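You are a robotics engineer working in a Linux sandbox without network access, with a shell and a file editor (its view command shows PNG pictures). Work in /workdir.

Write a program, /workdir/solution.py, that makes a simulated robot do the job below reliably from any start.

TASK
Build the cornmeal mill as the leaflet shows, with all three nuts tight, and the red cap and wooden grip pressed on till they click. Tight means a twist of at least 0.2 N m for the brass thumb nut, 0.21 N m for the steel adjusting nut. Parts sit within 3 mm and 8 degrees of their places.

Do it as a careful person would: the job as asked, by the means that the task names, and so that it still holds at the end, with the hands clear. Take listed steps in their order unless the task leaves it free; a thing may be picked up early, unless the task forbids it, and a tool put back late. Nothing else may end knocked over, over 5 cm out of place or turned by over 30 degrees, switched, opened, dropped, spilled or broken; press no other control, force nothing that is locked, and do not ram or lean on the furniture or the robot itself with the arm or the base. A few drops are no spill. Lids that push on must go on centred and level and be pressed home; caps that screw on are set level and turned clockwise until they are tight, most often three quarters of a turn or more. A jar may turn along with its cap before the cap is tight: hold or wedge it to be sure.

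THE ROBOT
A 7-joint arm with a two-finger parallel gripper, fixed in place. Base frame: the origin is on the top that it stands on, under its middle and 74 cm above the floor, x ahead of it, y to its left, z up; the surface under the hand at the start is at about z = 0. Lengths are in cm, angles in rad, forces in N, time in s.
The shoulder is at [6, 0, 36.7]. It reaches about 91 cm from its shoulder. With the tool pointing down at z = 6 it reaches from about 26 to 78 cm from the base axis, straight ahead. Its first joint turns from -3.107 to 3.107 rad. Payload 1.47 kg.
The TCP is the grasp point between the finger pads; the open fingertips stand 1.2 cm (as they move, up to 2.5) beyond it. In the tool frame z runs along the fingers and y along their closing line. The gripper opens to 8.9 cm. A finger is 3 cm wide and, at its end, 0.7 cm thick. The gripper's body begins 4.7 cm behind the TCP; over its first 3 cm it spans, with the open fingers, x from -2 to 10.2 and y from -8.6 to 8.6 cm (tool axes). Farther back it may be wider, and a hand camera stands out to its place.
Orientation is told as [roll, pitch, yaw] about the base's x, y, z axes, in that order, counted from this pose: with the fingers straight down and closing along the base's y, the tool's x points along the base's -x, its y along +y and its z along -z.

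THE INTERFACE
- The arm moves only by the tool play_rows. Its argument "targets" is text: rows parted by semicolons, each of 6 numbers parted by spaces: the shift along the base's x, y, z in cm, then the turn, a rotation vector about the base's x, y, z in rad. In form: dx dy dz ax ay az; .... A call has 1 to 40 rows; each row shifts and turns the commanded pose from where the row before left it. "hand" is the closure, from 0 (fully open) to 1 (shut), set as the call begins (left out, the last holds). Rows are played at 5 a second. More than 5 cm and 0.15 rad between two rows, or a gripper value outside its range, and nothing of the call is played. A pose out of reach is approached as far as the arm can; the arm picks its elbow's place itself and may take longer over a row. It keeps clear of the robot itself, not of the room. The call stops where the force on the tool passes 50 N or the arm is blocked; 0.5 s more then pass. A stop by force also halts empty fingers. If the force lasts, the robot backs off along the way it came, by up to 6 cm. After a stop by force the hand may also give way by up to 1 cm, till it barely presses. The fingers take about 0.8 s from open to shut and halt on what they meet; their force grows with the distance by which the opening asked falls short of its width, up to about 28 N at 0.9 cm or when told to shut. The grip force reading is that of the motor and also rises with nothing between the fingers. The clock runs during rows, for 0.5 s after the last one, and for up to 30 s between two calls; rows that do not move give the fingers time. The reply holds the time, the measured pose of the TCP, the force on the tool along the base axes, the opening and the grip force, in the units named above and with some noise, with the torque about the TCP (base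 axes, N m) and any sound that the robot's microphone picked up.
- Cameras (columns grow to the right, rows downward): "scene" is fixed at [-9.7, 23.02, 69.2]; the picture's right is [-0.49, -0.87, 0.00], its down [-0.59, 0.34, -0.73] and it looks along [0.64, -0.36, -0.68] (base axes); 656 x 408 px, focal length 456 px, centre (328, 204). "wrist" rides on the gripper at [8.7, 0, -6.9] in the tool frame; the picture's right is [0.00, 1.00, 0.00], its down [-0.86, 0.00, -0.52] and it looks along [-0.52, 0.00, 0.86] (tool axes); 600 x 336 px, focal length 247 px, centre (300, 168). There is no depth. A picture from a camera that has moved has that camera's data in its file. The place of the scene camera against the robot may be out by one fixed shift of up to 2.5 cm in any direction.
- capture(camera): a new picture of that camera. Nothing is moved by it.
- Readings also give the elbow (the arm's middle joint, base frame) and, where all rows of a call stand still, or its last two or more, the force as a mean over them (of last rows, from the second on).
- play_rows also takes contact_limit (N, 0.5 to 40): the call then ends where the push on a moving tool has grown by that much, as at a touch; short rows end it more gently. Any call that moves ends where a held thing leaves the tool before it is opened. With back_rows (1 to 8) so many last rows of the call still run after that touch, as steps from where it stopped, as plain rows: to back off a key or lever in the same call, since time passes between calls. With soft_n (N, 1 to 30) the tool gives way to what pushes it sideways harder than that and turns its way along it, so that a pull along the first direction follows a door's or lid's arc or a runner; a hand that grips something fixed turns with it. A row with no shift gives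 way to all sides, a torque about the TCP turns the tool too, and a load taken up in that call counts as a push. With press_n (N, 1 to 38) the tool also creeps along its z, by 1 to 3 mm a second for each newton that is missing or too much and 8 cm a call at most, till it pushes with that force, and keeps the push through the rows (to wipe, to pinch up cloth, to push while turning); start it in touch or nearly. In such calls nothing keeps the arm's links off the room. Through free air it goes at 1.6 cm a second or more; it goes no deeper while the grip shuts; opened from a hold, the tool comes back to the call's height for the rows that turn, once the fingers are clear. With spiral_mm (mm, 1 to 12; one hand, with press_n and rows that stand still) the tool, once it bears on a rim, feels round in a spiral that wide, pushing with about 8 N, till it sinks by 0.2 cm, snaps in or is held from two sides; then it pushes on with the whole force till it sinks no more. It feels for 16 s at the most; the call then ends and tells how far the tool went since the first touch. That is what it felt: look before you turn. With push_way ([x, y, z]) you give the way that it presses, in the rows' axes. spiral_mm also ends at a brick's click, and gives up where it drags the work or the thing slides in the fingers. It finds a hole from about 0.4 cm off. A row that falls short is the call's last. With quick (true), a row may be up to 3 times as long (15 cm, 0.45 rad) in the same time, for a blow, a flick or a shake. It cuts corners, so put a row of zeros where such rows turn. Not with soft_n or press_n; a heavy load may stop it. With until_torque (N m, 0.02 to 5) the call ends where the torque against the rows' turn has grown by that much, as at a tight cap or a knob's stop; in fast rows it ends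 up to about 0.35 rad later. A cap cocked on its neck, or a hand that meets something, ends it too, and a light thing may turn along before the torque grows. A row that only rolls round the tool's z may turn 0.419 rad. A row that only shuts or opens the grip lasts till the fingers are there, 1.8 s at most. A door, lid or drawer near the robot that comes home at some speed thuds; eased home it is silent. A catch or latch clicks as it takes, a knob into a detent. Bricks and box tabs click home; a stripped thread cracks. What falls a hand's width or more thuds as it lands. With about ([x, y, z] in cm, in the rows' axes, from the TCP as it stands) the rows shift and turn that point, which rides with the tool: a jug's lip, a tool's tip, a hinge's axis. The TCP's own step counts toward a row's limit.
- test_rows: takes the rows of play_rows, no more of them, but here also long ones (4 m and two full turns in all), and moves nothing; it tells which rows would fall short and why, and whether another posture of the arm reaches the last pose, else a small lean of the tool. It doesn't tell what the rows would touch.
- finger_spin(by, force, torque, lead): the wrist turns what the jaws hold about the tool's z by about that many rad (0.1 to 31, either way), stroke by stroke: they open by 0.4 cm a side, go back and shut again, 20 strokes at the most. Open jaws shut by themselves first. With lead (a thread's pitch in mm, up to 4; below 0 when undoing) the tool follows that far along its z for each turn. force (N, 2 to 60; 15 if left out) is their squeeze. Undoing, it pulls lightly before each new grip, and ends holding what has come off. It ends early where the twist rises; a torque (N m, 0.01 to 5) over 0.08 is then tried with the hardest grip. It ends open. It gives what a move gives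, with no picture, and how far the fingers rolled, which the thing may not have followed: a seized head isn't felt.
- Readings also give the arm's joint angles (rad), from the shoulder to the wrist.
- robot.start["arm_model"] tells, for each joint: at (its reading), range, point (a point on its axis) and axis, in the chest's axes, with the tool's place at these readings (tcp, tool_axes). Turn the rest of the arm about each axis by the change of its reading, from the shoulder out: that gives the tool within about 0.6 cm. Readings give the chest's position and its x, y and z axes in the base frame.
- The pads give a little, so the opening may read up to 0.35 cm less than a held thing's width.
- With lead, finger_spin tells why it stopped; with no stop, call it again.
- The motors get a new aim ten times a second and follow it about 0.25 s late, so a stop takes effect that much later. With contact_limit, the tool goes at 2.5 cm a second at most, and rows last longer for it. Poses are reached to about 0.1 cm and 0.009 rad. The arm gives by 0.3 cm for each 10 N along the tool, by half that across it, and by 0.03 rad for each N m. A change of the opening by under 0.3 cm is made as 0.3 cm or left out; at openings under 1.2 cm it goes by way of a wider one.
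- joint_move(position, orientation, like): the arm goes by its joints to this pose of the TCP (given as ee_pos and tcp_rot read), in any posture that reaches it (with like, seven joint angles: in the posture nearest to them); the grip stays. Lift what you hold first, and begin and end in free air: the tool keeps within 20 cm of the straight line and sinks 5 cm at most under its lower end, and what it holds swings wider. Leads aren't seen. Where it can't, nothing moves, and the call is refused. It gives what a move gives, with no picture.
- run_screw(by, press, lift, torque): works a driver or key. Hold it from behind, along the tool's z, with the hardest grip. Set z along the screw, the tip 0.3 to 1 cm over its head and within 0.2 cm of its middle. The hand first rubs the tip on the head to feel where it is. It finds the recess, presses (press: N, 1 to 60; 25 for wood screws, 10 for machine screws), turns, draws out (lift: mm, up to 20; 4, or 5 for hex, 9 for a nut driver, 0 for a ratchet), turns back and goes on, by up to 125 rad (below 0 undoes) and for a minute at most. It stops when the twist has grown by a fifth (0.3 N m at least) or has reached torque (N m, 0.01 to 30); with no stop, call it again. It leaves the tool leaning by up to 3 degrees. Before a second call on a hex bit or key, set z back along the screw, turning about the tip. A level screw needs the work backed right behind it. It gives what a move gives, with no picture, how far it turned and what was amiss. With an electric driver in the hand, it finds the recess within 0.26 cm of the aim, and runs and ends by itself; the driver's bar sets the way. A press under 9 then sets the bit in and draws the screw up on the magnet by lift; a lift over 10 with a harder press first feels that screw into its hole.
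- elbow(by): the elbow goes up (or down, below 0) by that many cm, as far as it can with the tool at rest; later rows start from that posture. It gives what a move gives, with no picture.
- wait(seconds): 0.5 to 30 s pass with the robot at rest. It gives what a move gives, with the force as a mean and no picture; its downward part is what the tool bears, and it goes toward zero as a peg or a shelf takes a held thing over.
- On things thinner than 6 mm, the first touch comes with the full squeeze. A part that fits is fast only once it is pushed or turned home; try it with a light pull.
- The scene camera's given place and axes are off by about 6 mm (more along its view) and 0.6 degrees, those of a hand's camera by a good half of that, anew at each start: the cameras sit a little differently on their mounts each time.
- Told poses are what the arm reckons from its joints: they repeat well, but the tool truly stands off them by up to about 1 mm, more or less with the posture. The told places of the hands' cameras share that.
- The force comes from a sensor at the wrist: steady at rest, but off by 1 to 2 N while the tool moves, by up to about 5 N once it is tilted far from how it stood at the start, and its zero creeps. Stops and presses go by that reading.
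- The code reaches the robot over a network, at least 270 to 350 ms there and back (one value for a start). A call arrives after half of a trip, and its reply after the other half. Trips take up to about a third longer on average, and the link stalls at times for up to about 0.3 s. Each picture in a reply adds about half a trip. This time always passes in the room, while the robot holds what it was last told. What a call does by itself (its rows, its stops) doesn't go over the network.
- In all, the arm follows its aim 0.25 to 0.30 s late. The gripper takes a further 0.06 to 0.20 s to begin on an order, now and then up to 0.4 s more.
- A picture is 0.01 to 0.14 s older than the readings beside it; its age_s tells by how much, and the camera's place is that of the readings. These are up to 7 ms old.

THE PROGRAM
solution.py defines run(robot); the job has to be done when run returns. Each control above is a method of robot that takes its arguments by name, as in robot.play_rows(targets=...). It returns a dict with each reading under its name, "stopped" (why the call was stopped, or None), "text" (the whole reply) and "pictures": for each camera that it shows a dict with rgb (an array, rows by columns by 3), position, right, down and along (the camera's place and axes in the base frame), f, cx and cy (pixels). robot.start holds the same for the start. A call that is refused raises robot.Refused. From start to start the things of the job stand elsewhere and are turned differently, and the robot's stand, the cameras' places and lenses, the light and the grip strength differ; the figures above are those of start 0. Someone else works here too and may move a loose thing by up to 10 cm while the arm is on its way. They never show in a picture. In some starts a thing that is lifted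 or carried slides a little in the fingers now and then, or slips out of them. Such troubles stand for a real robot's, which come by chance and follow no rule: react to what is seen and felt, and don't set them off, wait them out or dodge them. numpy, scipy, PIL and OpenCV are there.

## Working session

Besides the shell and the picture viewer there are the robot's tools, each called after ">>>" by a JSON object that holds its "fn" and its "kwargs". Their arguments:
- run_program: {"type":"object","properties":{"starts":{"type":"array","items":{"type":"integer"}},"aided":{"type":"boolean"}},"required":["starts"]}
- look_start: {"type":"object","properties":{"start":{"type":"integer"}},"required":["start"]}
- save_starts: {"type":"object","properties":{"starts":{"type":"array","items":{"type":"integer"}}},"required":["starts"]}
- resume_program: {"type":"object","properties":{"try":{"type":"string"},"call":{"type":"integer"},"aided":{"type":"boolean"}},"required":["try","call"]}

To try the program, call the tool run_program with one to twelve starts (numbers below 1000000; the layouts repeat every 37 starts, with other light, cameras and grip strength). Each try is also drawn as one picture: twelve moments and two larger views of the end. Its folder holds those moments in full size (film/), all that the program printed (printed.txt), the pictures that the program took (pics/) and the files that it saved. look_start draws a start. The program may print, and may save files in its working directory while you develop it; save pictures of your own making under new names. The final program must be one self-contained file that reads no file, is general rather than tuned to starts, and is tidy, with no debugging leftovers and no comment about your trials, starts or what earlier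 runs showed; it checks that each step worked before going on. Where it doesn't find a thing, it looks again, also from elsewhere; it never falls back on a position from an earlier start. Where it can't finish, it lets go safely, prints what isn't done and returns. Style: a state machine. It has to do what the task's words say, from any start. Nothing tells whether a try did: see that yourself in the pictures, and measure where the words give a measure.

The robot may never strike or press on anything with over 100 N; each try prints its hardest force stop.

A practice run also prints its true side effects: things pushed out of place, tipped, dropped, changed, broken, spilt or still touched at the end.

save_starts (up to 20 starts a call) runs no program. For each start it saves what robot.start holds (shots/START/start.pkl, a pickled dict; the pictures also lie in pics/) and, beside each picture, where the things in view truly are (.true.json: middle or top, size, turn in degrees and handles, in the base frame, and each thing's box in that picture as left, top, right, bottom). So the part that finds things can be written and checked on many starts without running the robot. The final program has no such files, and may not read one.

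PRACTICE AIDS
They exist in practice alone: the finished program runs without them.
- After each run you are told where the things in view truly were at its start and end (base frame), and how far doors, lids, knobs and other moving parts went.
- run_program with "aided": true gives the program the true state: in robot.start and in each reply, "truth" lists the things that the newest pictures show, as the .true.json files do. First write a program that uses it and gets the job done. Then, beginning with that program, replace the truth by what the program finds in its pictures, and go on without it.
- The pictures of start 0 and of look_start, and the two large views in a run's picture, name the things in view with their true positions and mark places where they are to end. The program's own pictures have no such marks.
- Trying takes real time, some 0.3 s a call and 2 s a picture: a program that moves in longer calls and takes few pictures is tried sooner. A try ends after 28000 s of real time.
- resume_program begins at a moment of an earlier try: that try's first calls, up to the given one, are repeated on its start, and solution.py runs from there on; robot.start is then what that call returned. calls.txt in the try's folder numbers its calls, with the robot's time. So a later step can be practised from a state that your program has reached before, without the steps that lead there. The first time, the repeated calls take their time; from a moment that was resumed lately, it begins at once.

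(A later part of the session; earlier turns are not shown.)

View /workdir/v/a.png

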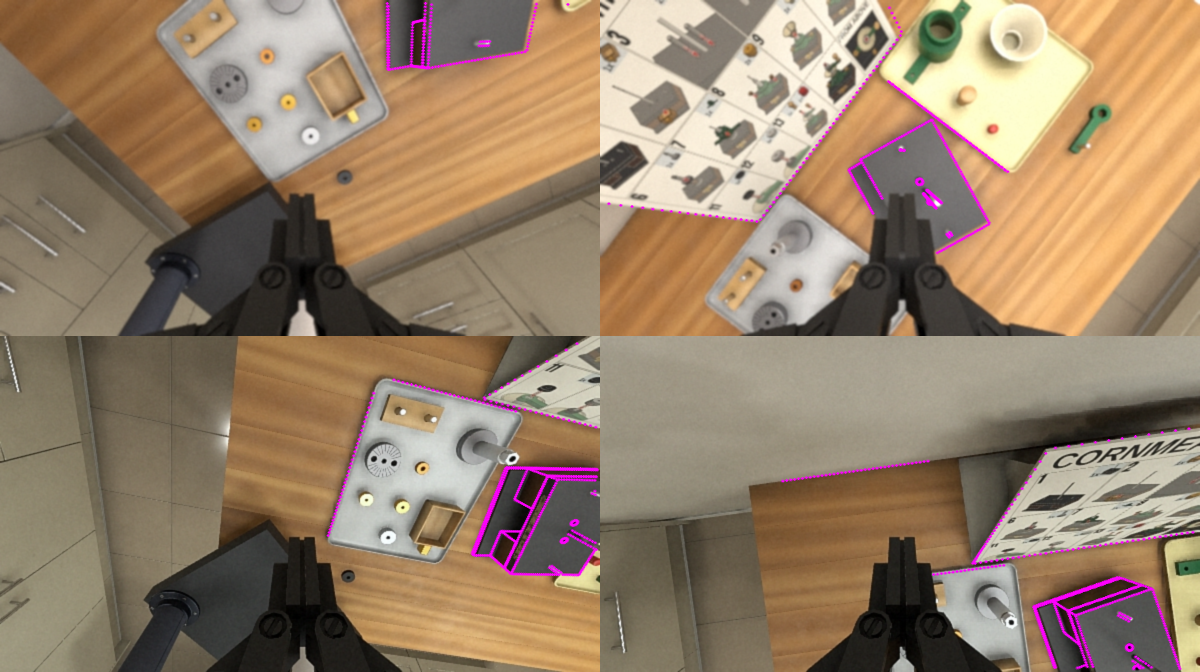

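```bash
cd /workdir && ls -la . src runs shots | head -120
```

```text
.:
total 112
drwxr-xr-x  8 agent agent 4096 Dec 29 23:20 .
drwxr-xr-x 22 root  root  4096 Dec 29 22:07 ..
-rw-r--r--  1 agent agent 1022 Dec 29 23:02 d1.py
-rw-r--r--  1 agent agent  841 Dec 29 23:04 d2.py
-rw-r--r--  1 agent agent 1885 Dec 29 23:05 d3.py
-rw-r--r--  1 agent agent 2799 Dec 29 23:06 d4.py
-rw-r--r--  1 agent agent  877 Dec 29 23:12 d5.py
-rw-r--r--  1 agent agent 4194 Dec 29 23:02 dims.py
-rw-r--r--  1 agent agent  592 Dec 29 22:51 geo.py
-rw-r--r--  1 agent agent 1210 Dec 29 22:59 hand.py
-rw-r--r--  1 agent agent  310 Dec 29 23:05 he.pkl
-rw-r--r--  1 agent agent 1588 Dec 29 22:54 kin.py
-rw-r--r--  1 agent agent  755 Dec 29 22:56 mont.py
-rw-r--r--  1 agent agent  993 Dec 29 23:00 ov.py
drwxr-xr-x  2 agent agent 4096 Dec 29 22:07 pics
drwxr-xr-x 15 agent agent 4096 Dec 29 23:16 runs
drwxr-xr-x 20 agent agent 4096 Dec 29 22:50 shots
-rw-r--r--  1 agent agent 5148 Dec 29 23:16 solution.py
drwxr-xr-x  2 agent agent 4096 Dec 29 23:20 src
drwxr-xr-x  3 agent agent 4096 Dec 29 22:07 start0
-rw-r--r--  1 agent agent  695 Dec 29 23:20 t1.py
drwxr-xr-x  2 agent agent 4096 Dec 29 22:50 v
-rw-r--r--  1 agent agent 1191 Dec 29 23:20 vt.py
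-rw-r--r--  1 agent agent 1572 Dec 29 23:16 x1.py
-rw-r--r--  1 agent agent 1988 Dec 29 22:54 xlib.py

runs:
total 60
drwxr-xr-x 15 agent agent 4096 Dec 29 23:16 .
drwxr-xr-x  8 agent agent 4096 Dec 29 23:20 ..
drwxr-xr-x  3 agent agent 4096 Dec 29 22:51 002_start2
drwxr-xr-x  4 agent agent 4096 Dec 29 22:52 003_start0
drwxr-xr-x  4 agent agent 4096 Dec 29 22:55 004_start17
drwxr-xr-x  4 agent agent 4096 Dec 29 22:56 005_start17
drwxr-xr-x  4 agent agent 4096 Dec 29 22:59 006_start15
drwxr-xr-x  4 agent agent 4096 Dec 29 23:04 007_start15
drwxr-xr-x  4 agent agent 4096 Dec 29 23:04 007_start17
drwxr-xr-x  4 agent agent 4096 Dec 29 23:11 008_start15
drwxr-xr-x  4 agent agent 4096 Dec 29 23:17 009_start1
drwxr-xr-x  4 agent agent 4096 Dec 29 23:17 009_start14
drwxr-xr-x  4 agent agent 4096 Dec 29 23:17 009_start18
drwxr-xr-x  4 agent agent 4096 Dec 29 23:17 009_start4
drwxr-xr-x  4 agent agent 4096 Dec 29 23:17 009_start9

shots:
total 80
drwxr-xr-x 20 agent agent 4096 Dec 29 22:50 .
drwxr-xr-x  8 agent agent 4096 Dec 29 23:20 ..
drwxr-xr-x  3 agent agent 4096 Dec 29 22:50 0
drwxr-xr-x  3 agent agent 4096 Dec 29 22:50 1
drwxr-xr-x  3 agent agent 4096 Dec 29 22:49 11
drwxr-xr-x  3 agent agent 4096 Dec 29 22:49 12
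drwxr-xr-x  3 agent agent 4096 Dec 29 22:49 13
drwxr-xr-x  3 agent agent 4096 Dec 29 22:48 14
drwxr-xr-x  3 agent agent 4096 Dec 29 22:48 15
drwxr-xr-x  3 agent agent 4096 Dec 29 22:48 16
drwxr-xr-x  3 agent agent 4096 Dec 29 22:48 17
drwxr-xr-x  3 agent agent 4096 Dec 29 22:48 18
drwxr-xr-x  3 agent agent 4096 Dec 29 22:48 19
drwxr-xr-x  3 agent agent 4096 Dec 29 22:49 2
drwxr-xr-x  3 agent agent 4096 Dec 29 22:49 4
drwxr-xr-x  3 agent agent 4096 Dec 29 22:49 5
drwxr-xr-x  3 agent agent 4096 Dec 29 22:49 6
drwxr-xr-x  3 agent agent 4096 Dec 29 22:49 7
drwxr-xr-x  3 agent agent 4096 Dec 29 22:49 8
drwxr-xr-x  3 agent agent 4096 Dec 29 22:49 9

src:
total 48
drwxr-xr-x 2 agent agent  4096 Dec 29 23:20 .
drwxr-xr-x 8 agent agent  4096 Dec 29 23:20 ..
-rw-r--r-- 1 agent agent  1339 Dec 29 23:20 a_head.py
-rw-r--r-- 1 agent agent  6399 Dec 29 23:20 b_solids.py
-rw-r--r-- 1 agent agent  8879 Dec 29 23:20 c_models.py
-rw-r--r-- 1 agent agent 12833 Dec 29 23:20 d_vision.py
```

```bash
cd /workdir && cat src/a_head.py src/b_solids.py
```

```text
"""Builds the cornmeal mill of the leaflet. Lengths are in cm, angles in rad, forces in N."""
import functools
import math

import cv2
import numpy as np
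from scipy.spatial import ConvexHull
from scipy.spatial.transform import Rotation

PI = math.pi
UP = np.array([0.0, 0.0, 1.0])


# ---------------------------------------------------------------- poses (4 x 4 matrices)

def rot(vector):
    return cv2.Rodrigues(np.asarray(vector, float))[0]


def rotvec(matrix):
    return Rotation.from_matrix(matrix).as_rotvec()


def pose(position=(0, 0, 0), axes=None):
    result = np.eye(4)
    result[:3, 3] = position
    if axes is not None:
        result[:3, :3] = axes
    return result


def upright(x=0.0, y=0.0, z=0.0, yaw=0.0):
    return pose((x, y, z), rot((0, 0, yaw)))


def shifted(frame, shift):
    return pose(frame[:3, 3] + shift, frame[:3, :3])


def inv(frame):
    return pose(-frame[:3, :3].T @ frame[:3, 3], frame[:3, :3].T)


def apply(frame, points):
    return np.asarray(points, float) @ frame[:3, :3].T + frame[:3, 3]


def yaw_of(frame):
    return math.atan2(frame[1, 0], frame[0, 0])


def lean_of(frame):
    return math.acos(min(1.0, max(-1.0, frame[2, 2])))


def wrap(angle, period=2 * PI):
    return (angle + period / 2) % period - period / 2


def norm(vector):
    return float(np.linalg.norm(vector))


# ---------------------------------------------------------------- solids and their edges

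def line_samples(a, b, step):
    a, b = np.asarray(a, float), np.asarray(b, float)
    count = max(1, int(norm(b - a) / step + 0.37))
    points = a + (np.arange(count)[:, None] + 0.5) / count * (b - a)
    return points, np.tile((b - a) / norm(b - a), (count, 1))


def circle_samples(radius, z, at, step):
    count = max(14, min(72, int(2 * PI * radius / step + 0.37)))
    angle = (np.arange(count) + 0.5) * 2 * PI / count
    cos, sin, zero = np.cos(angle), np.sin(angle), np.zeros(count)
    return np.c_[at[0] + radius * cos, at[1] + radius * sin, zero + z], np.c_[-sin, cos, zero]


def ring_of(corners, z):
    points = [(*corner, z) for corner in corners]
    return list(zip(points, points[1:] + points[:1]))


def oblong(x0, x1, y0, y1):
    return [(x0, y0), (x1, y0), (x1, y1), (x0, y1)]


def hexagon(radius):
    return [(radius * math.cos(PI / 6 + k * PI / 3), radius * math.sin(PI / 6 + k * PI / 3)) for k in range(6)]


class Lines:
    """Straight edges without a body."""
    planes = None

    def __init__(self, segments):
        self.segments = segments

    def edges(self, eye, step):
        return [line_samples(a, b, step) for a, b in self.segments]


class Hole:
    """The rim of a round hole."""
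    planes = None

    def __init__(self, radius, z, at=(0, 0)):
        self.radius, self.z, self.at = radius, z, at

    def edges(self, eye, step):
        return [circle_samples(self.radius, self.z, self.at, step / 2)]


class Hull(Lines):
    """The convex body on some corners; only the given segments count as its visible edges."""

    def __init__(self, corners, segments=()):
        super().__init__(segments)
        corners = np.asarray(corners, float)
        hull = ConvexHull(corners)
        faces, first = np.unique(hull.equations.round(5), axis=0, return_index=True)
        self.planes = hull.equations[first] * [1, 1, 1, -1]
        on_face = np.abs(corners @ faces[:, :3].T + faces[:, 3]) < 2e-3
        self.frame = [(corners[i], corners[j]) for i in hull.vertices for j in hull.vertices
                      if i < j and np.sum(on_face[i] & on_face[j]) > 1]
        self.corners = corners[hull.vertices]

    def skin(self, step):
        return np.vstack([self.corners] + [line_samples(a, b, step)[0] for a, b in self.frame])


class Round:
    """An upright cylinder or cone; `rims` tells whether its lower and its upper rim show as edges."""

    def __init__(self, radius, z0, z1, top=None, at=(0, 0), rims=(True, True)):
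        self.r0, self.r1 = radius, radius if top is None else top
        self.z0, self.z1, self.at, self.rims = z0, z1, np.asarray(at, float), rims
        self.slope = (self.r1 - self.r0) / (z1 - z0)
        angle = np.arange(20) * PI / 10
        normals = np.c_[np.cos(angle), np.sin(angle), np.full(20, -self.slope)]
        offsets = normals[:, :2] @ self.at + 0.985 * self.r0 - self.slope * z0
        sides = np.c_[normals, offsets] / math.hypot(1, self.slope)
        self.planes = np.vstack([sides, [0, 0, 1, z1], [0, 0, -1, -z0]])

    def side(self, angle, step):
        way = np.array([math.cos(angle), math.sin(angle)])
        return line_samples([*(self.at + self.r0 * way), self.z0], [*(self.at + self.r1 * way), self.z1], step)

    def edges(self, eye, step):
        found = [circle_samples(r, z, self.at, step)
                 for r, z, shown in zip((self.r0, self.r1), (self.z0, self.z1), self.rims) if shown]
        away = eye[:2] - self.at
        ratio = (self.r0 + self.slope * (eye[2] - self.z0)) / max(norm(away), 1e-6)
        if abs(ratio) < 0.97:
            found += [self.side(math.atan2(away[1], away[0]) + sign * math.acos(ratio), step) for sign in (-1, 1)]
        return found

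    def skin(self, step):
        return np.vstack([circle_samples(self.r0, self.z0, self.at, step)[0],
                          circle_samples(self.r1, self.z1, self.at, step)[0]]
                         + [self.side(k * PI / 3, step)[0] for k in range(6)])


def prism(corners, z0, z1, shown=True):
    segments = ring_of(corners, z0) + ring_of(corners, z1) + [((*c, z0), (*c, z1)) for c in corners]
    return Hull([(*c, z) for c in corners for z in (z0, z1)], segments if shown else ())


def block(x0, x1, y0, y1, z0, z1, shown=True):
    return prism(oblong(x0, x1, y0, y1), z0, z1, shown)


class Shape:
    """Solids and bodiless edges that make up one rigid thing. `step` is the spacing of its edge samples."""

    def __init__(self, pieces, step=0.2):
        self.pieces, self.step = pieces, step
        self.solids = [piece for piece in pieces if piece.planes is not None]
        self.skin = np.vstack([solid.skin(max(0.5, step)) for solid in self.solids] or [np.zeros((1, 3))])
        self.low, self.high = self.skin.min(0), self.skin.max(0)
        self.middle = (self.low + self.high) / 2

    def hides(self, points, eye, grow=-0.02):
        """Which of the points the shape hides from the eye (all in its own frame)."""
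        result = np.zeros(len(points), bool)
        for solid in self.solids:
            normals, offsets = solid.planes[:, :3], solid.planes[:, 3] + grow
            start = points @ normals.T - offsets
            change = normals @ eye - offsets - start
            change[np.abs(change) < 1e-9] = 1e-9
            crossing = -start / change
            enter = np.where(change < 0, crossing, 0).max(1)
            leave = np.where(change > 0, crossing, 1).min(1)
            result |= np.maximum(enter, 0) < np.minimum(leave, 1)
        return result

    def edges(self, eye, step=None):
        """Points on the edges that the eye sees, and the edges' directions there."""
        found = [edge for piece in self.pieces for edge in piece.edges(eye, step or self.step)]
        points, tangents = np.vstack([e[0] for e in found]), np.vstack([e[1] for e in found])
        seen = ~self.hides(points, eye)
        return points[seen], tangents[seen]

    def distance(self, points, cap=3.0):
        """About how near the nearest of the points comes, up to `cap`; below zero if one is inside."""
        points = points[np.all((points > self.low - cap) & (points < self.high + cap), axis=1)]
        if not len(points):
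            return cap
        return min(cap, *(float((points @ s.planes[:, :3].T - s.planes[:, 3]).max(1).min()) for s in self.solids))
```

```bash
cd /workdir && cat src/c_models.py src/d_vision.py
```

```text
# ---------------------------------------------------------------- the robot's own shape (tool frame)

PAD_HALF = 1.5
WIDEST = 8.9
CAMERA_PITCH = 0.5433
CAMERA_MOUNT = pose((8.663, 0, -6.957), rot((0, -CAMERA_PITCH, 0)) @ rot((0, 0, PI / 2)))
ARM_AXIS = np.array([6.0, 0.0, 0.0])


def fingertip(opening):
    """How far the fingertips stand beyond the TCP: they swing on links of 5.5 cm."""
    return math.sqrt(5.5 ** 2 - (opening / 2 - 0.9) ** 2) - 3.0


@functools.lru_cache(maxsize=None)
def pads(opening):
    tip, gap = fingertip(opening), opening / 2
    return Shape([block(-PAD_HALF, PAD_HALF, *sorted((side * gap, side * (gap + 0.7))), tip - 3.9, tip)
                  for side in (-1, 1)])


@functools.lru_cache(maxsize=None)
def hand(opening):
    """All of the hand but its pads."""
    tip, gap = fingertip(opening), opening / 2
    reach = np.interp(opening, (0, 2.7, 5.7, WIDEST), (5.0, 6.2, 7.5, 8.6))
    level = np.interp(opening, (0, 2.7, 5.7, WIDEST), (-4.0, -4.3, -5.0, -6.4))
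    palm = [(x * s, y * t, z) for x, y, z in ((2.0, 4.6, -4.7), (2.3, 5.1, -5.6), (3.75, 4.7, -14), (3.75, 3.8, -15))
            for s in (-1, 1) for t in (-1, 1)]
    lens = [(x, y, z) for x in (-1.25, 1.25) for y in (-1.25, 1.25) for z in (-2.5, -0.2)]
    strut = [(x, y, z + t) for x, z in ((3.2, -12.4), (8.4, -8.9)) for y in (-0.5, 0.5) for t in (-0.5, 0.5)]
    pieces = [Hull(palm), Hull(apply(CAMERA_MOUNT, lens)), Hull(strut), block(-5.6, -3, -1.7, 1.7, -11.7, -8.2),
              Round(4.0, -19, -15), block(-1, 1, -5.4, -3, -17.5, -15.4)]
    for side in (-1, 1):
        knuckle = [(gap + 0.1, tip - 3.9), (gap + 1.5, tip - 3.8), (gap + 1.6, tip - 5), (gap * 0.3 + 0.2, -4.9),
                   (gap * 0.3 + 1.8, -5.5)]
        link = [(gap + 1.0, tip - 4.2), (gap + 3.5, tip - 5.3), (reach, level), (reach - 0.4, level - 1),
                (4.5, level - 2.4)]
        pieces += [block(-0.95, 0.95, *sorted((side * (gap + 0.7), side * (gap + 1.25))), tip - 4.2, tip - 0.95),
                   Hull([(x, side * y, z) for y, z in knuckle for x in (-1.55, 1.55)]),
                   Hull([(x, side * y, z) for y, z in link for x in (-0.7, 0.7)])]
    return Shape(pieces, 0.7)


def finger_edges(opening):
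    """The fingers' outline as the wrist camera sees it."""
    tip, segments = fingertip(opening), []
    for side in (-1, 1):
        face, back = side * (opening / 2 + FD[0]), side * (opening / 2 + FD[1])
        segments += [((1.5, back - side * 0.42, tip - FD[2]), (1.5, back - side * 0.08, tip - FD[2])),
                     ((1.5, back, tip - 0.9), (1.5, back, tip - 0.2)),
                     ((1.2, face, tip - FD[3]), (-1.2, face, tip - FD[3])),
                     ((-FD[4], face, tip - 0.4), (-FD[4], face, tip - 3.0))]
    return Shape([Lines(segments)], 0.12)


FD = [0.0, 0.68, 0.06, 0.14, 1.42]
STAND = Shape([block(-13, 12.4, -12.7, 22.7, 5.8, 10.1), Round(11.3, 0, 6), Round(6.4, 10, 11.2, at=(6, 0)),
               Round(5.6, 10, 42, at=(6, 0)), Round(3.2, 10, 70, at=(0, 16))], 1.0)


# ---------------------------------------------------------------- the things (each in its own frame, foot at z = 0)

class Kind:
    """What a thing looks like: its shape, its colour at the `probes`, and the turn after which it looks
    the same (0 if it is round)."""

    def __init__(self, name, shape, colour, probes, period=0.0):
        self.name, self.shape, self.colour, self.period = name, shape, colour, period
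        self.probes = np.array(probes, float)
        self.height = float(shape.high[2])


def around(radius, z):
    return [(radius * math.cos(k * PI / 3), radius * math.sin(k * PI / 3), z) for k in range(6)]


def disc(name, colour, radius, height, bore):
    return Kind(name, Shape([Round(radius, 0, height), Hole(bore, height)], 0.15), colour,
                around((radius + bore) / 2, height))


def tray(name, colour, rim):
    sides = ((-12.5, 12.5, -15.5, -14.5), (-12.5, 12.5, 14.5, 15.5), (-12.5, -11.5, -15.5, 15.5),
             (11.5, 12.5, -15.5, 15.5))
    outline = [((x, -13.5, rim - 0.15), (x, 13.5, rim - 0.15)) for x in (-12.5, 12.5)]
    outline += [((-10.5, y, rim - 0.15), (10.5, y, rim - 0.15)) for y in (-15.5, 15.5)]
    pieces = [block(*side, 0, rim, shown=False) for side in sides]
    shape = Shape(pieces + [block(-12, 12, -15, 15, 0, TRAY_FLOOR, shown=False), Lines(outline)], 0.7)
    probes = [(x, y, TRAY_FLOOR) for x in (-10.5, -3.5, 3.5, 10.5) for y in (-13.5, -4.5, 4.5, 13.5)]
    return Kind(name, shape, colour, probes, PI)


def on_leaflet(x, up, off=0.0):
    return x, up * math.sin(LEAFLET_LEAN) - off, up * math.cos(LEAFLET_LEAN)


TRAY_FLOOR = 0.4
DECK, APRON, SLOT_TOP, SLOT_MOUTH = 6.15, 0.5, 4.45, -6.5
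SPINDLE_TOP, STUD_TOP, STUD_X, DOWEL_X, CRANK_PIN_X = 20.45, 8.4, 7.5, 1.8, 7.5
LEAFLET_LEAN, LEAFLET_HALF, LEAFLET_UP = 0.52, 21.7, 31.0

BASE = Kind("mill base", Shape(
    [block(-9.48, 9.48, -10.0, 6.48, 0, APRON), block(-9.48, 9.48, -6.48, 6.48, SLOT_TOP, DECK),
     block(-9.48, -3.47, -6.48, 6.48, APRON, SLOT_TOP), block(3.47, 9.48, -6.48, 6.48, APRON, SLOT_TOP),
     block(-3.5, 3.5, 2.2, 6.48, APRON, SLOT_TOP, shown=False),
     Round(0.39, DECK, SPINDLE_TOP - 0.1, rims=(False, False))]
    + [Hole(0.49, DECK, (x, 0)) for x in (-DOWEL_X, DOWEL_X)]
    + [Round(0.245, DECK, STUD_TOP - 0.04, at=(x, 0), rims=(False, False)) for x in (-STUD_X, STUD_X)], 0.4),
    "dark", [(x, y, DECK) for x in (-8, -4, 4, 8) for y in (-5, 5)] + [(x, -9, APRON) for x in (-7, 7)], 2 * PI)
LEAFLET = Kind("leaflet", Shape(
    [Hull([p for x in (-LEAFLET_HALF, LEAFLET_HALF)
           for p in (on_leaflet(x, 0), on_leaflet(x, LEAFLET_UP), (x, 17, 0))]),
     Lines([(on_leaflet(x, 0, 0.05), on_leaflet(x, LEAFLET_UP, 0.05)) for x in (-LEAFLET_HALF, LEAFLET_HALF)]
           + [(on_leaflet(-LEAFLET_HALF, up, 0.05), on_leaflet(LEAFLET_HALF, up, 0.05))
              for up in (0.1, LEAFLET_UP)])], 1.0),
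    "pale", [on_leaflet(x, up, 0.1) for x in (-20, -12.5, -4, 4, 12.5, 20) for up in (1.5, 9.5, 17)], 2 * PI)
GREY_TRAY, YELLOW_TRAY = tray("grey tray", "grey", 1.6), tray("yellow tray", "lemon", 1.2)
RACK = Kind("dowel rack", Shape([block(-4.5, 4.5, -2, 2, 0, 1.12)], 0.3), "wood",
            [(x, y, 1.12) for x in (-3.8, 0, 3.8) for y in (-1.3, 1.3)], PI)
BOX = Kind("scoop box", Shape(
    [block(-3.25, 3.25, -4.15, 4.15, 0, 2.72), Lines(ring_of(oblong(-2.95, 2.95, -3.85, 3.85), 2.72)),
     block(-0.7, 0.7, -6.47, -4.15, 0.55, 2.43)], 0.3), "brass", [(0, y, 2.43) for y in (-4.9, -5.4, -5.9)], 2 * PI)
DOWEL = Kind("dowel", Shape([Round(0.49, 0, 2.9, rims=(False, True))], 0.12), "grey", [(0, 0, 2.9)])
LOWER = Kind("lower burr", Shape([Round(2.87, 0, 1.77), Hole(0.44, 1.77)]
                                 + [Hole(0.53, 1.77, (x, 0)) for x in (-DOWEL_X, DOWEL_X)]),
             "grey", around(1.0, 1.77), PI)
BEARING = disc("bearing", "bronze", 1.06, 0.88, 0.42)
UPPER = Kind("upper burr", Shape([Round(2.88, 0, 1.57), Round(1.14, 1.57, 7.34), prism(hexagon(0.9), 7.34, 8.61),
                                  Hole(0.42, 8.61)]), "grey", around(2.0, 1.57), PI / 3)
HOUSING = Kind("housing", Shape(
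    [Round(3.67, 0, 4.12), Round(2.59, 4.12, 5.78), Hole(2.19, 5.78), block(-8.78, 8.78, -1.19, 1.19, 0, 0.62)]
    + [Hole(0.35, 0.62, (x, 0)) for x in (-STUD_X, STUD_X)], 0.3), "green", around(3.15, 4.12), PI)
THUMB_NUT = disc("thumb nut", "brass", 1.21, 1.76, 0.3)
HOPPER = Kind("hopper", Shape([Round(2.14, 0.88, 4.2, top=4.71, rims=(False, True)), Hole(4.28, 4.2),
                               Round(2.1, 0, 0.88, rims=(False, False))], 0.3), "pale", around(3.9, 4.2))
CRANK = Kind("crank", Shape(
    [Round(1.7, 0, 1.18), Lines(ring_of(hexagon(0.946), 1.18)),
     Hull([(x, y, z) for x in (1.4, 8.49) for y in (-0.75, 0.75) for z in (0, 1.18)],
          [pair for z in (0, 1.18) for pair in ring_of(oblong(1.6, 8.49, -0.75, 0.75), z)[:3]]),
     Round(0.395, 1.18, 3.5, at=(CRANK_PIN_X, 0), rims=(False, True))]),
    "green", [(x, 0, 1.18) for x in (-1.3, 1.5, 3, 4.5, 6)], 2 * PI)
SPACER = disc("spacer", "dark", 1.45, 0.85, 0.43)
STEEL_NUT = disc("adjusting nut", "grey", 1.52, 1.36, 0.395)
GRIP = Kind("wooden grip", Shape([Round(1.08, 0, 2.7, rims=(True, False)),
                                  Round(1.15, 2.7, 3.4, top=1.47, rims=(False, False)),
                                  Round(1.47, 3.4, 4.2, rims=(False, True)),
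                                  Round(1.3, 4.2, 4.8, top=0.6, rims=(False, False))], 0.15),
            "wood", around(0.8, 4.5))
CAP = Kind("red cap", Shape([Round(0.87, 0, 1.3), Round(0.75, 1.3, 1.7, top=0.3, rims=(False, False))], 0.12),
           "red", around(0.45, 1.5))


class Thing:
    """A thing at a known place."""

    def __init__(self, kind, frame):
        self.kind, self.frame, self.fitted = kind, frame, False

    @property
    def position(self):
        return self.frame[:3, 3]


# ---------------------------------------------------------------- seeing

# colour name: (hue from, hue to in degrees, least saturation, most saturation, most brightness)
COLOURS = {
    "dark": (0, 360, 0.0, 0.42, 0.62), "grey": (0, 360, 0.0, 0.24, 1.0), "pale": (0, 360, 0.0, 0.36, 1.0),
    "lemon": (40, 80, 0.14, 0.62, 1.0), "wood": (12, 50, 0.2, 0.75, 1.0), "brass": (33, 64, 0.3, 1.0, 1.0),
    "bronze": (8, 50, 0.4, 1.0, 1.0), "green": (85, 185, 0.15, 1.0, 1.0), "red": (335, 375, 0.35, 1.0, 1.0),
}


def sample(image, uv, method=cv2.INTER_LINEAR):
    """The image's values at pixel places of any shape (..., 2)."""
    flat = (uv.reshape(-1, 2) - 0.5).astype(np.float32)
    padded = np.concatenate([flat, np.zeros((-len(flat) % 512, 2), np.float32)]).reshape(-1, 512, 2)
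    values = cv2.remap(image, padded, None, method, borderMode=cv2.BORDER_REPLICATE)
    return values.reshape(-1, *image.shape[2:])[:len(flat)].reshape(*uv.shape[:-1], *image.shape[2:])


class View:
    """A wrist picture with the place that it was taken from."""

    def __init__(self, picture, opening, correction):
        axes = Rotation.from_matrix(np.array([picture[key] for key in ("right", "down", "along")], float).T)
        self.told = pose(picture["position"], axes.as_matrix())
        self.tool = self.told @ inv(CAMERA_MOUNT)
        self.camera = self.told @ correction
        self.focal, self.centre = picture["f"], np.array([picture["cx"], picture["cy"]])
        self.image = cv2.GaussianBlur(np.asarray(picture["rgb"], np.float32), (0, 0), 0.6)
        self.size = np.array(self.image.shape[1::-1])
        self.opening = round(opening, 1)
        self.exact_opening = opening
        self.screens = [(pads(self.opening), self.tool), (hand(self.opening), self.tool)]
        self.cache = {}

    def pixels(self, in_camera):
        return in_camera[..., :2] / np.maximum(in_camera[..., 2:], 0.5) * self.focal + self.centre

    def project(self, points):
        return self.pixels(apply(inv(self.camera), points))

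    def inside(self, uv, margin=3):
        return np.all((uv > margin) & (uv < self.size - margin), axis=-1)

    def scale(self, point):
        """Pixels to the centimetre at a point."""
        return self.focal / max(1.0, apply(inv(self.camera), point)[2])

    def screened(self, points, things=()):
        """Which points the hand or one of the things hides."""
        result = np.zeros(len(points), bool)
        for grow, screens in ((0.12, self.screens), (0.0, [(thing.kind.shape, thing.frame) for thing in things])):
            for shape, frame in screens:
                back = inv(frame)
                result |= shape.hides(apply(back, points), apply(back, self.camera[:3, 3]), grow - 0.03)
        return result

    def colour(self, name):
        """Per pixel: 1 for the colour, 0 for another, and 0.5 on the hand."""
        if name not in self.cache:
            hue, saturation, value = cv2.split(cv2.cvtColor(self.image / 255, cv2.COLOR_RGB2HSV))
            first, last, least, most, brightest = COLOURS[name]
            mask = (((hue - first) % 360 <= last - first) & (saturation >= least) & (saturation <= most)
                    & (value <= brightest)).astype(np.float32)
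            mask[self.hand_mask()] = 0.5
            mask[[0, -1]] = mask[:, [0, -1]] = 0.5
            self.cache[name] = mask
        return self.cache[name]

    def hand_mask(self):
        if "hand" not in self.cache:
            mask = np.zeros(self.image.shape[:2], np.uint8)
            for shape, frame in self.screens:
                for solid in shape.solids:
                    points = apply(inv(self.camera) @ frame, solid.skin(1.0))
                    if np.sum(points[:, 2] > 2) > 2:
                        outline = cv2.convexHull(self.pixels(points[points[:, 2] > 2]).astype(np.int32))
                        cv2.fillConvexPoly(mask, outline, 1)
            self.cache["hand"] = cv2.dilate(mask, np.ones((7, 7), np.uint8)) > 0
        return self.cache["hand"]

    def directions(self, blur):
        """Per pixel: the doubled angle of the edge direction as a vector, of length near 1 on a clear edge."""
        if blur not in self.cache:
            du, dv = (cv2.Sobel(self.image, cv2.CV_32F, *order, scale=1 / 8) for order in ((1, 0), (0, 1)))
            uu, vv, uv = (cv2.GaussianBlur(np.sum(a * b, 2), (0, 0), blur) for a, b in ((du, du), (dv, dv), (du, dv)))
            floor = (1.5 + 0.022 * cv2.GaussianBlur(self.image.mean(2), (0, 0), 2)) ** 2
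            field = np.dstack([vv - uu, -2 * uv]) / (uu + vv + floor)[..., None]
            field[self.hand_mask()] = 0
            field[[0, -1]] = field[:, [0, -1]] = 0
            self.cache[blur] = field
        return self.cache[blur]

    def edge_support(self, uv, along, blur):
        """How well the picture's edges agree with edges through `uv` in the directions `along`: -1 to 1."""
        field = sample(self.directions(blur), uv)
        du, dv = along[..., 0], along[..., 1]
        return (field[..., 0] * (du * du - dv * dv) + field[..., 1] * 2 * du * dv) / (du * du + dv * dv + 1e-12)

    def nearest_edges(self, uv, normals, radius):
        """For each place: how far along its normal the best edge lies, and how clear it is (0 to 1)."""
        steps = np.arange(-radius - 1, radius + 1.01, 0.5)
        across = np.c_[-normals[:, 1], normals[:, 0]]
        places = uv[:, None] + steps[None, :, None] * normals[:, None]
        profile = sum(sample(self.image, places + k * across[:, None], cv2.INTER_CUBIC) for k in (-1, 0, 1)) / 3
        slope = np.linalg.norm(profile[:, 2:] - profile[:, :-2], axis=2)
        steps, inner = steps[2:-2], slope[:, 1:-1]
        merit = np.where((inner >= slope[:, :-2]) & (inner >= slope[:, 2:]),
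                         inner * np.exp(-(steps / radius) ** 2), 0)
        rows, best = np.arange(len(uv)), merit.argmax(1)
        before, peak, after = slope[rows, best], slope[rows, best + 1], slope[rows, best + 2]
        offset = steps[best] + np.clip(0.25 * (before - after) / np.minimum(before - 2 * peak + after, -1e-6), -0.3, 0.3)
        clear = np.clip(peak / (6 + 0.1 * profile.mean((1, 2))), 0, 1)
        return offset, np.where(merit.max(1) > 0, clear, 0)


class Sighting:
    """A shape looked for in a view. `place` gives its pose in the camera's frame from the unknowns of a fit."""

    def __init__(self, view, shape, place, screens=(), bare=False):
        self.view, self.shape, self.place, self.screens, self.bare = view, shape, place, screens, bare

    def select(self, unknowns):
        """Chooses the edge points that show, and returns their pixels and directions."""
        view, in_camera = self.view, self.place(unknowns)
        step = max(self.shape.step, 1.5 * apply(in_camera, self.shape.middle)[2] / view.focal)
        points, tangents = self.shape.edges(inv(in_camera)[:3, 3], step)
        uv = view.pixels(apply(in_camera, points))
        along = view.pixels(apply(in_camera, points + 0.01 * tangents)) - uv
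        shown = view.inside(uv) & (apply(in_camera, points)[:, 2] > 2)
        if not self.bare:
            shown[shown] = ~view.screened(apply(view.camera @ in_camera, points[shown]), self.screens)
        self.points, self.share = points[shown], float(shown.mean())
        return uv[shown], along[shown] / (np.linalg.norm(along[shown], axis=1)[:, None] + 1e-12)


def fit(sightings, spread, radii, start=None):
    """Finds the unknowns (about zero, within `spread`) that lay the shapes' edges on the pictures' edges.
    Each round looks for the edges within the next of the `radii` (pixels)."""
    spread = np.asarray(spread, float)
    unknowns = np.zeros(len(spread)) if start is None else np.array(start, float)
    for radius in radii:
        errors, slopes, weights = [], [], []
        for sighting in sightings:
            uv, along = sighting.select(unknowns)
            if len(uv) < 6:
                continue
            normals = np.c_[along[:, 1], -along[:, 0]]
            offset, clear = sighting.view.nearest_edges(uv, normals, radius)
            moved = [sighting.view.pixels(apply(sighting.place(unknowns + 1e-4 * nudge), sighting.points))
                     for nudge in np.eye(len(spread))]
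            slopes.append(np.stack([np.sum((m - uv) * normals, 1) for m in moved], 1) * 1e4)
            errors.append(-offset)
            weights.append(clear ** 2)
        if not errors:
            break
        errors, slopes, weights = np.concatenate(errors), np.vstack(slopes), np.concatenate(weights)
        prior, change = 2.0 / spread ** 2, np.zeros(len(spread))
        for _ in range(8):
            robust = weights / (1 + ((errors + slopes @ change) / max(0.5, radius / 4)) ** 2)
            change = -np.linalg.solve(slopes.T @ (slopes * robust[:, None]) + np.diag(prior),
                                      slopes.T @ (robust * errors) + prior * unknowns)
        unknowns += change
    return unknowns


def agreement(sightings, unknowns):
    """How well the fitted edges are borne out (up to 1), and the largest share of a shape's edges that shows."""
    support = [np.zeros(4)]
    for sighting in sightings:
        uv, along = sighting.select(unknowns)
        if len(uv):
            support.append(sighting.view.edge_support(uv, along, 0.6))
    return float(np.concatenate(support).mean()), max(sighting.share for sighting in sightings)


def nudged(frame, change):
    """The frame shifted by change[:3] and turned about its origin by change[3:6], both in the outer axes."""
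    return pose(frame[:3, 3] + change[:3], rot(change[3:6]) @ frame[:3, :3])


def locate(kind, guess, views, screens=(), shift=0.5, turn=0.1, rise=1e-4, lean=1e-5, radii=(5, 3, 2, 1.5)):
    """Fits a thing's pose near a guess. Returns the pose, the agreement and the share of it that shows."""
    sightings = [Sighting(view, kind.shape, lambda u, back=inv(view.camera): back @ nudged(guess, u), screens)
                 for view in views]
    unknowns = fit(sightings, (shift, shift, rise, lean, lean, turn if kind.period else 1e-5), radii)
    return (nudged(guess, unknowns), *agreement(sightings, unknowns))


def colour_share(kind, frame, views, screens=()):
    """The share of a thing's visible probes that has its colour."""
    probes, hits = apply(frame, kind.probes), [np.zeros(0)]
    for view in views:
        uv = view.project(probes)
        uv = uv[view.inside(uv) & ~view.screened(probes, screens)]
        if len(uv):
            hits.append(sample(view.colour(kind.colour), uv))
    hits = np.concatenate(hits)
    return float(hits.mean()) if len(hits) else 0.0


def proposals(kind, view, places, grid, count):
    """The poses among the places (n x 3) at which the view suggests the kind most, best first."""
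    points, tangents = kind.shape.edges(np.array([0, 0, 500.0]))
    keep = (np.abs(tangents[:, 2]) < 0.95) & ((points[:, 2] > 0.05) | (kind is LEAFLET))
    chosen = np.flatnonzero(keep)[::max(1, keep.sum() // 45)]
    points, tangents = points[chosen], tangents[chosen]
    reach = np.linalg.norm(points[:, :2], axis=1).max()
    turns = 1 if kind.period < 1.1 else int(kind.period * reach / (1.6 * grid)) + 1
    back = inv(view.camera)
    origins = apply(back, places)
    seen = view.inside(view.pixels(origins + back[:3, :3] @ kind.shape.middle), -30) & (origins[:, 2] > 5)
    places, origins = places[seen], origins[seen].astype(np.float32)
    mask, found = view.colour(kind.colour), []
    for yaw in np.arange(turns) * kind.period / turns:
        axes = (back[:3, :3] @ rot((0, 0, yaw))).astype(np.float32)
        index, misses = np.arange(len(places)), np.zeros(len(places))
        for probe in kind.probes:
            if len(index):
                misses += 1 - sample(mask, view.pixels(origins[index] + axes @ probe), cv2.INTER_NEAREST)
                within = misses <= 0.36 * len(kind.probes)
                index, misses = index[within], misses[within]
        if not len(index):
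            continue
        spots = origins[index, None] + (points @ axes.T).astype(np.float32)
        uv = view.pixels(spots)
        along = view.pixels(spots + (0.1 * tangents @ axes.T).astype(np.float32)) - uv
        blur = 1.0 if grid < 0.35 else 2.0 if grid < 0.9 else 3.5
        merit = view.edge_support(uv, along, blur).mean(1) - 0.3 * misses / len(kind.probes)
        found += [(merit[k], places[index[k]], yaw) for k in np.argsort(-merit)[:40 * count // turns + 3]]
    best = []
    for merit, place, yaw in sorted(found, key=lambda entry: -entry[0]):
        if merit > 0.1 and len(best) < count and all(
                norm(place - frame[:3, 3]) > 3 * grid + 0.3 or abs(wrap(yaw - yaw_of(frame), kind.period or 1)) > 0.4
                for frame in best):
            best.append(upright(*place, yaw))
    return best
```

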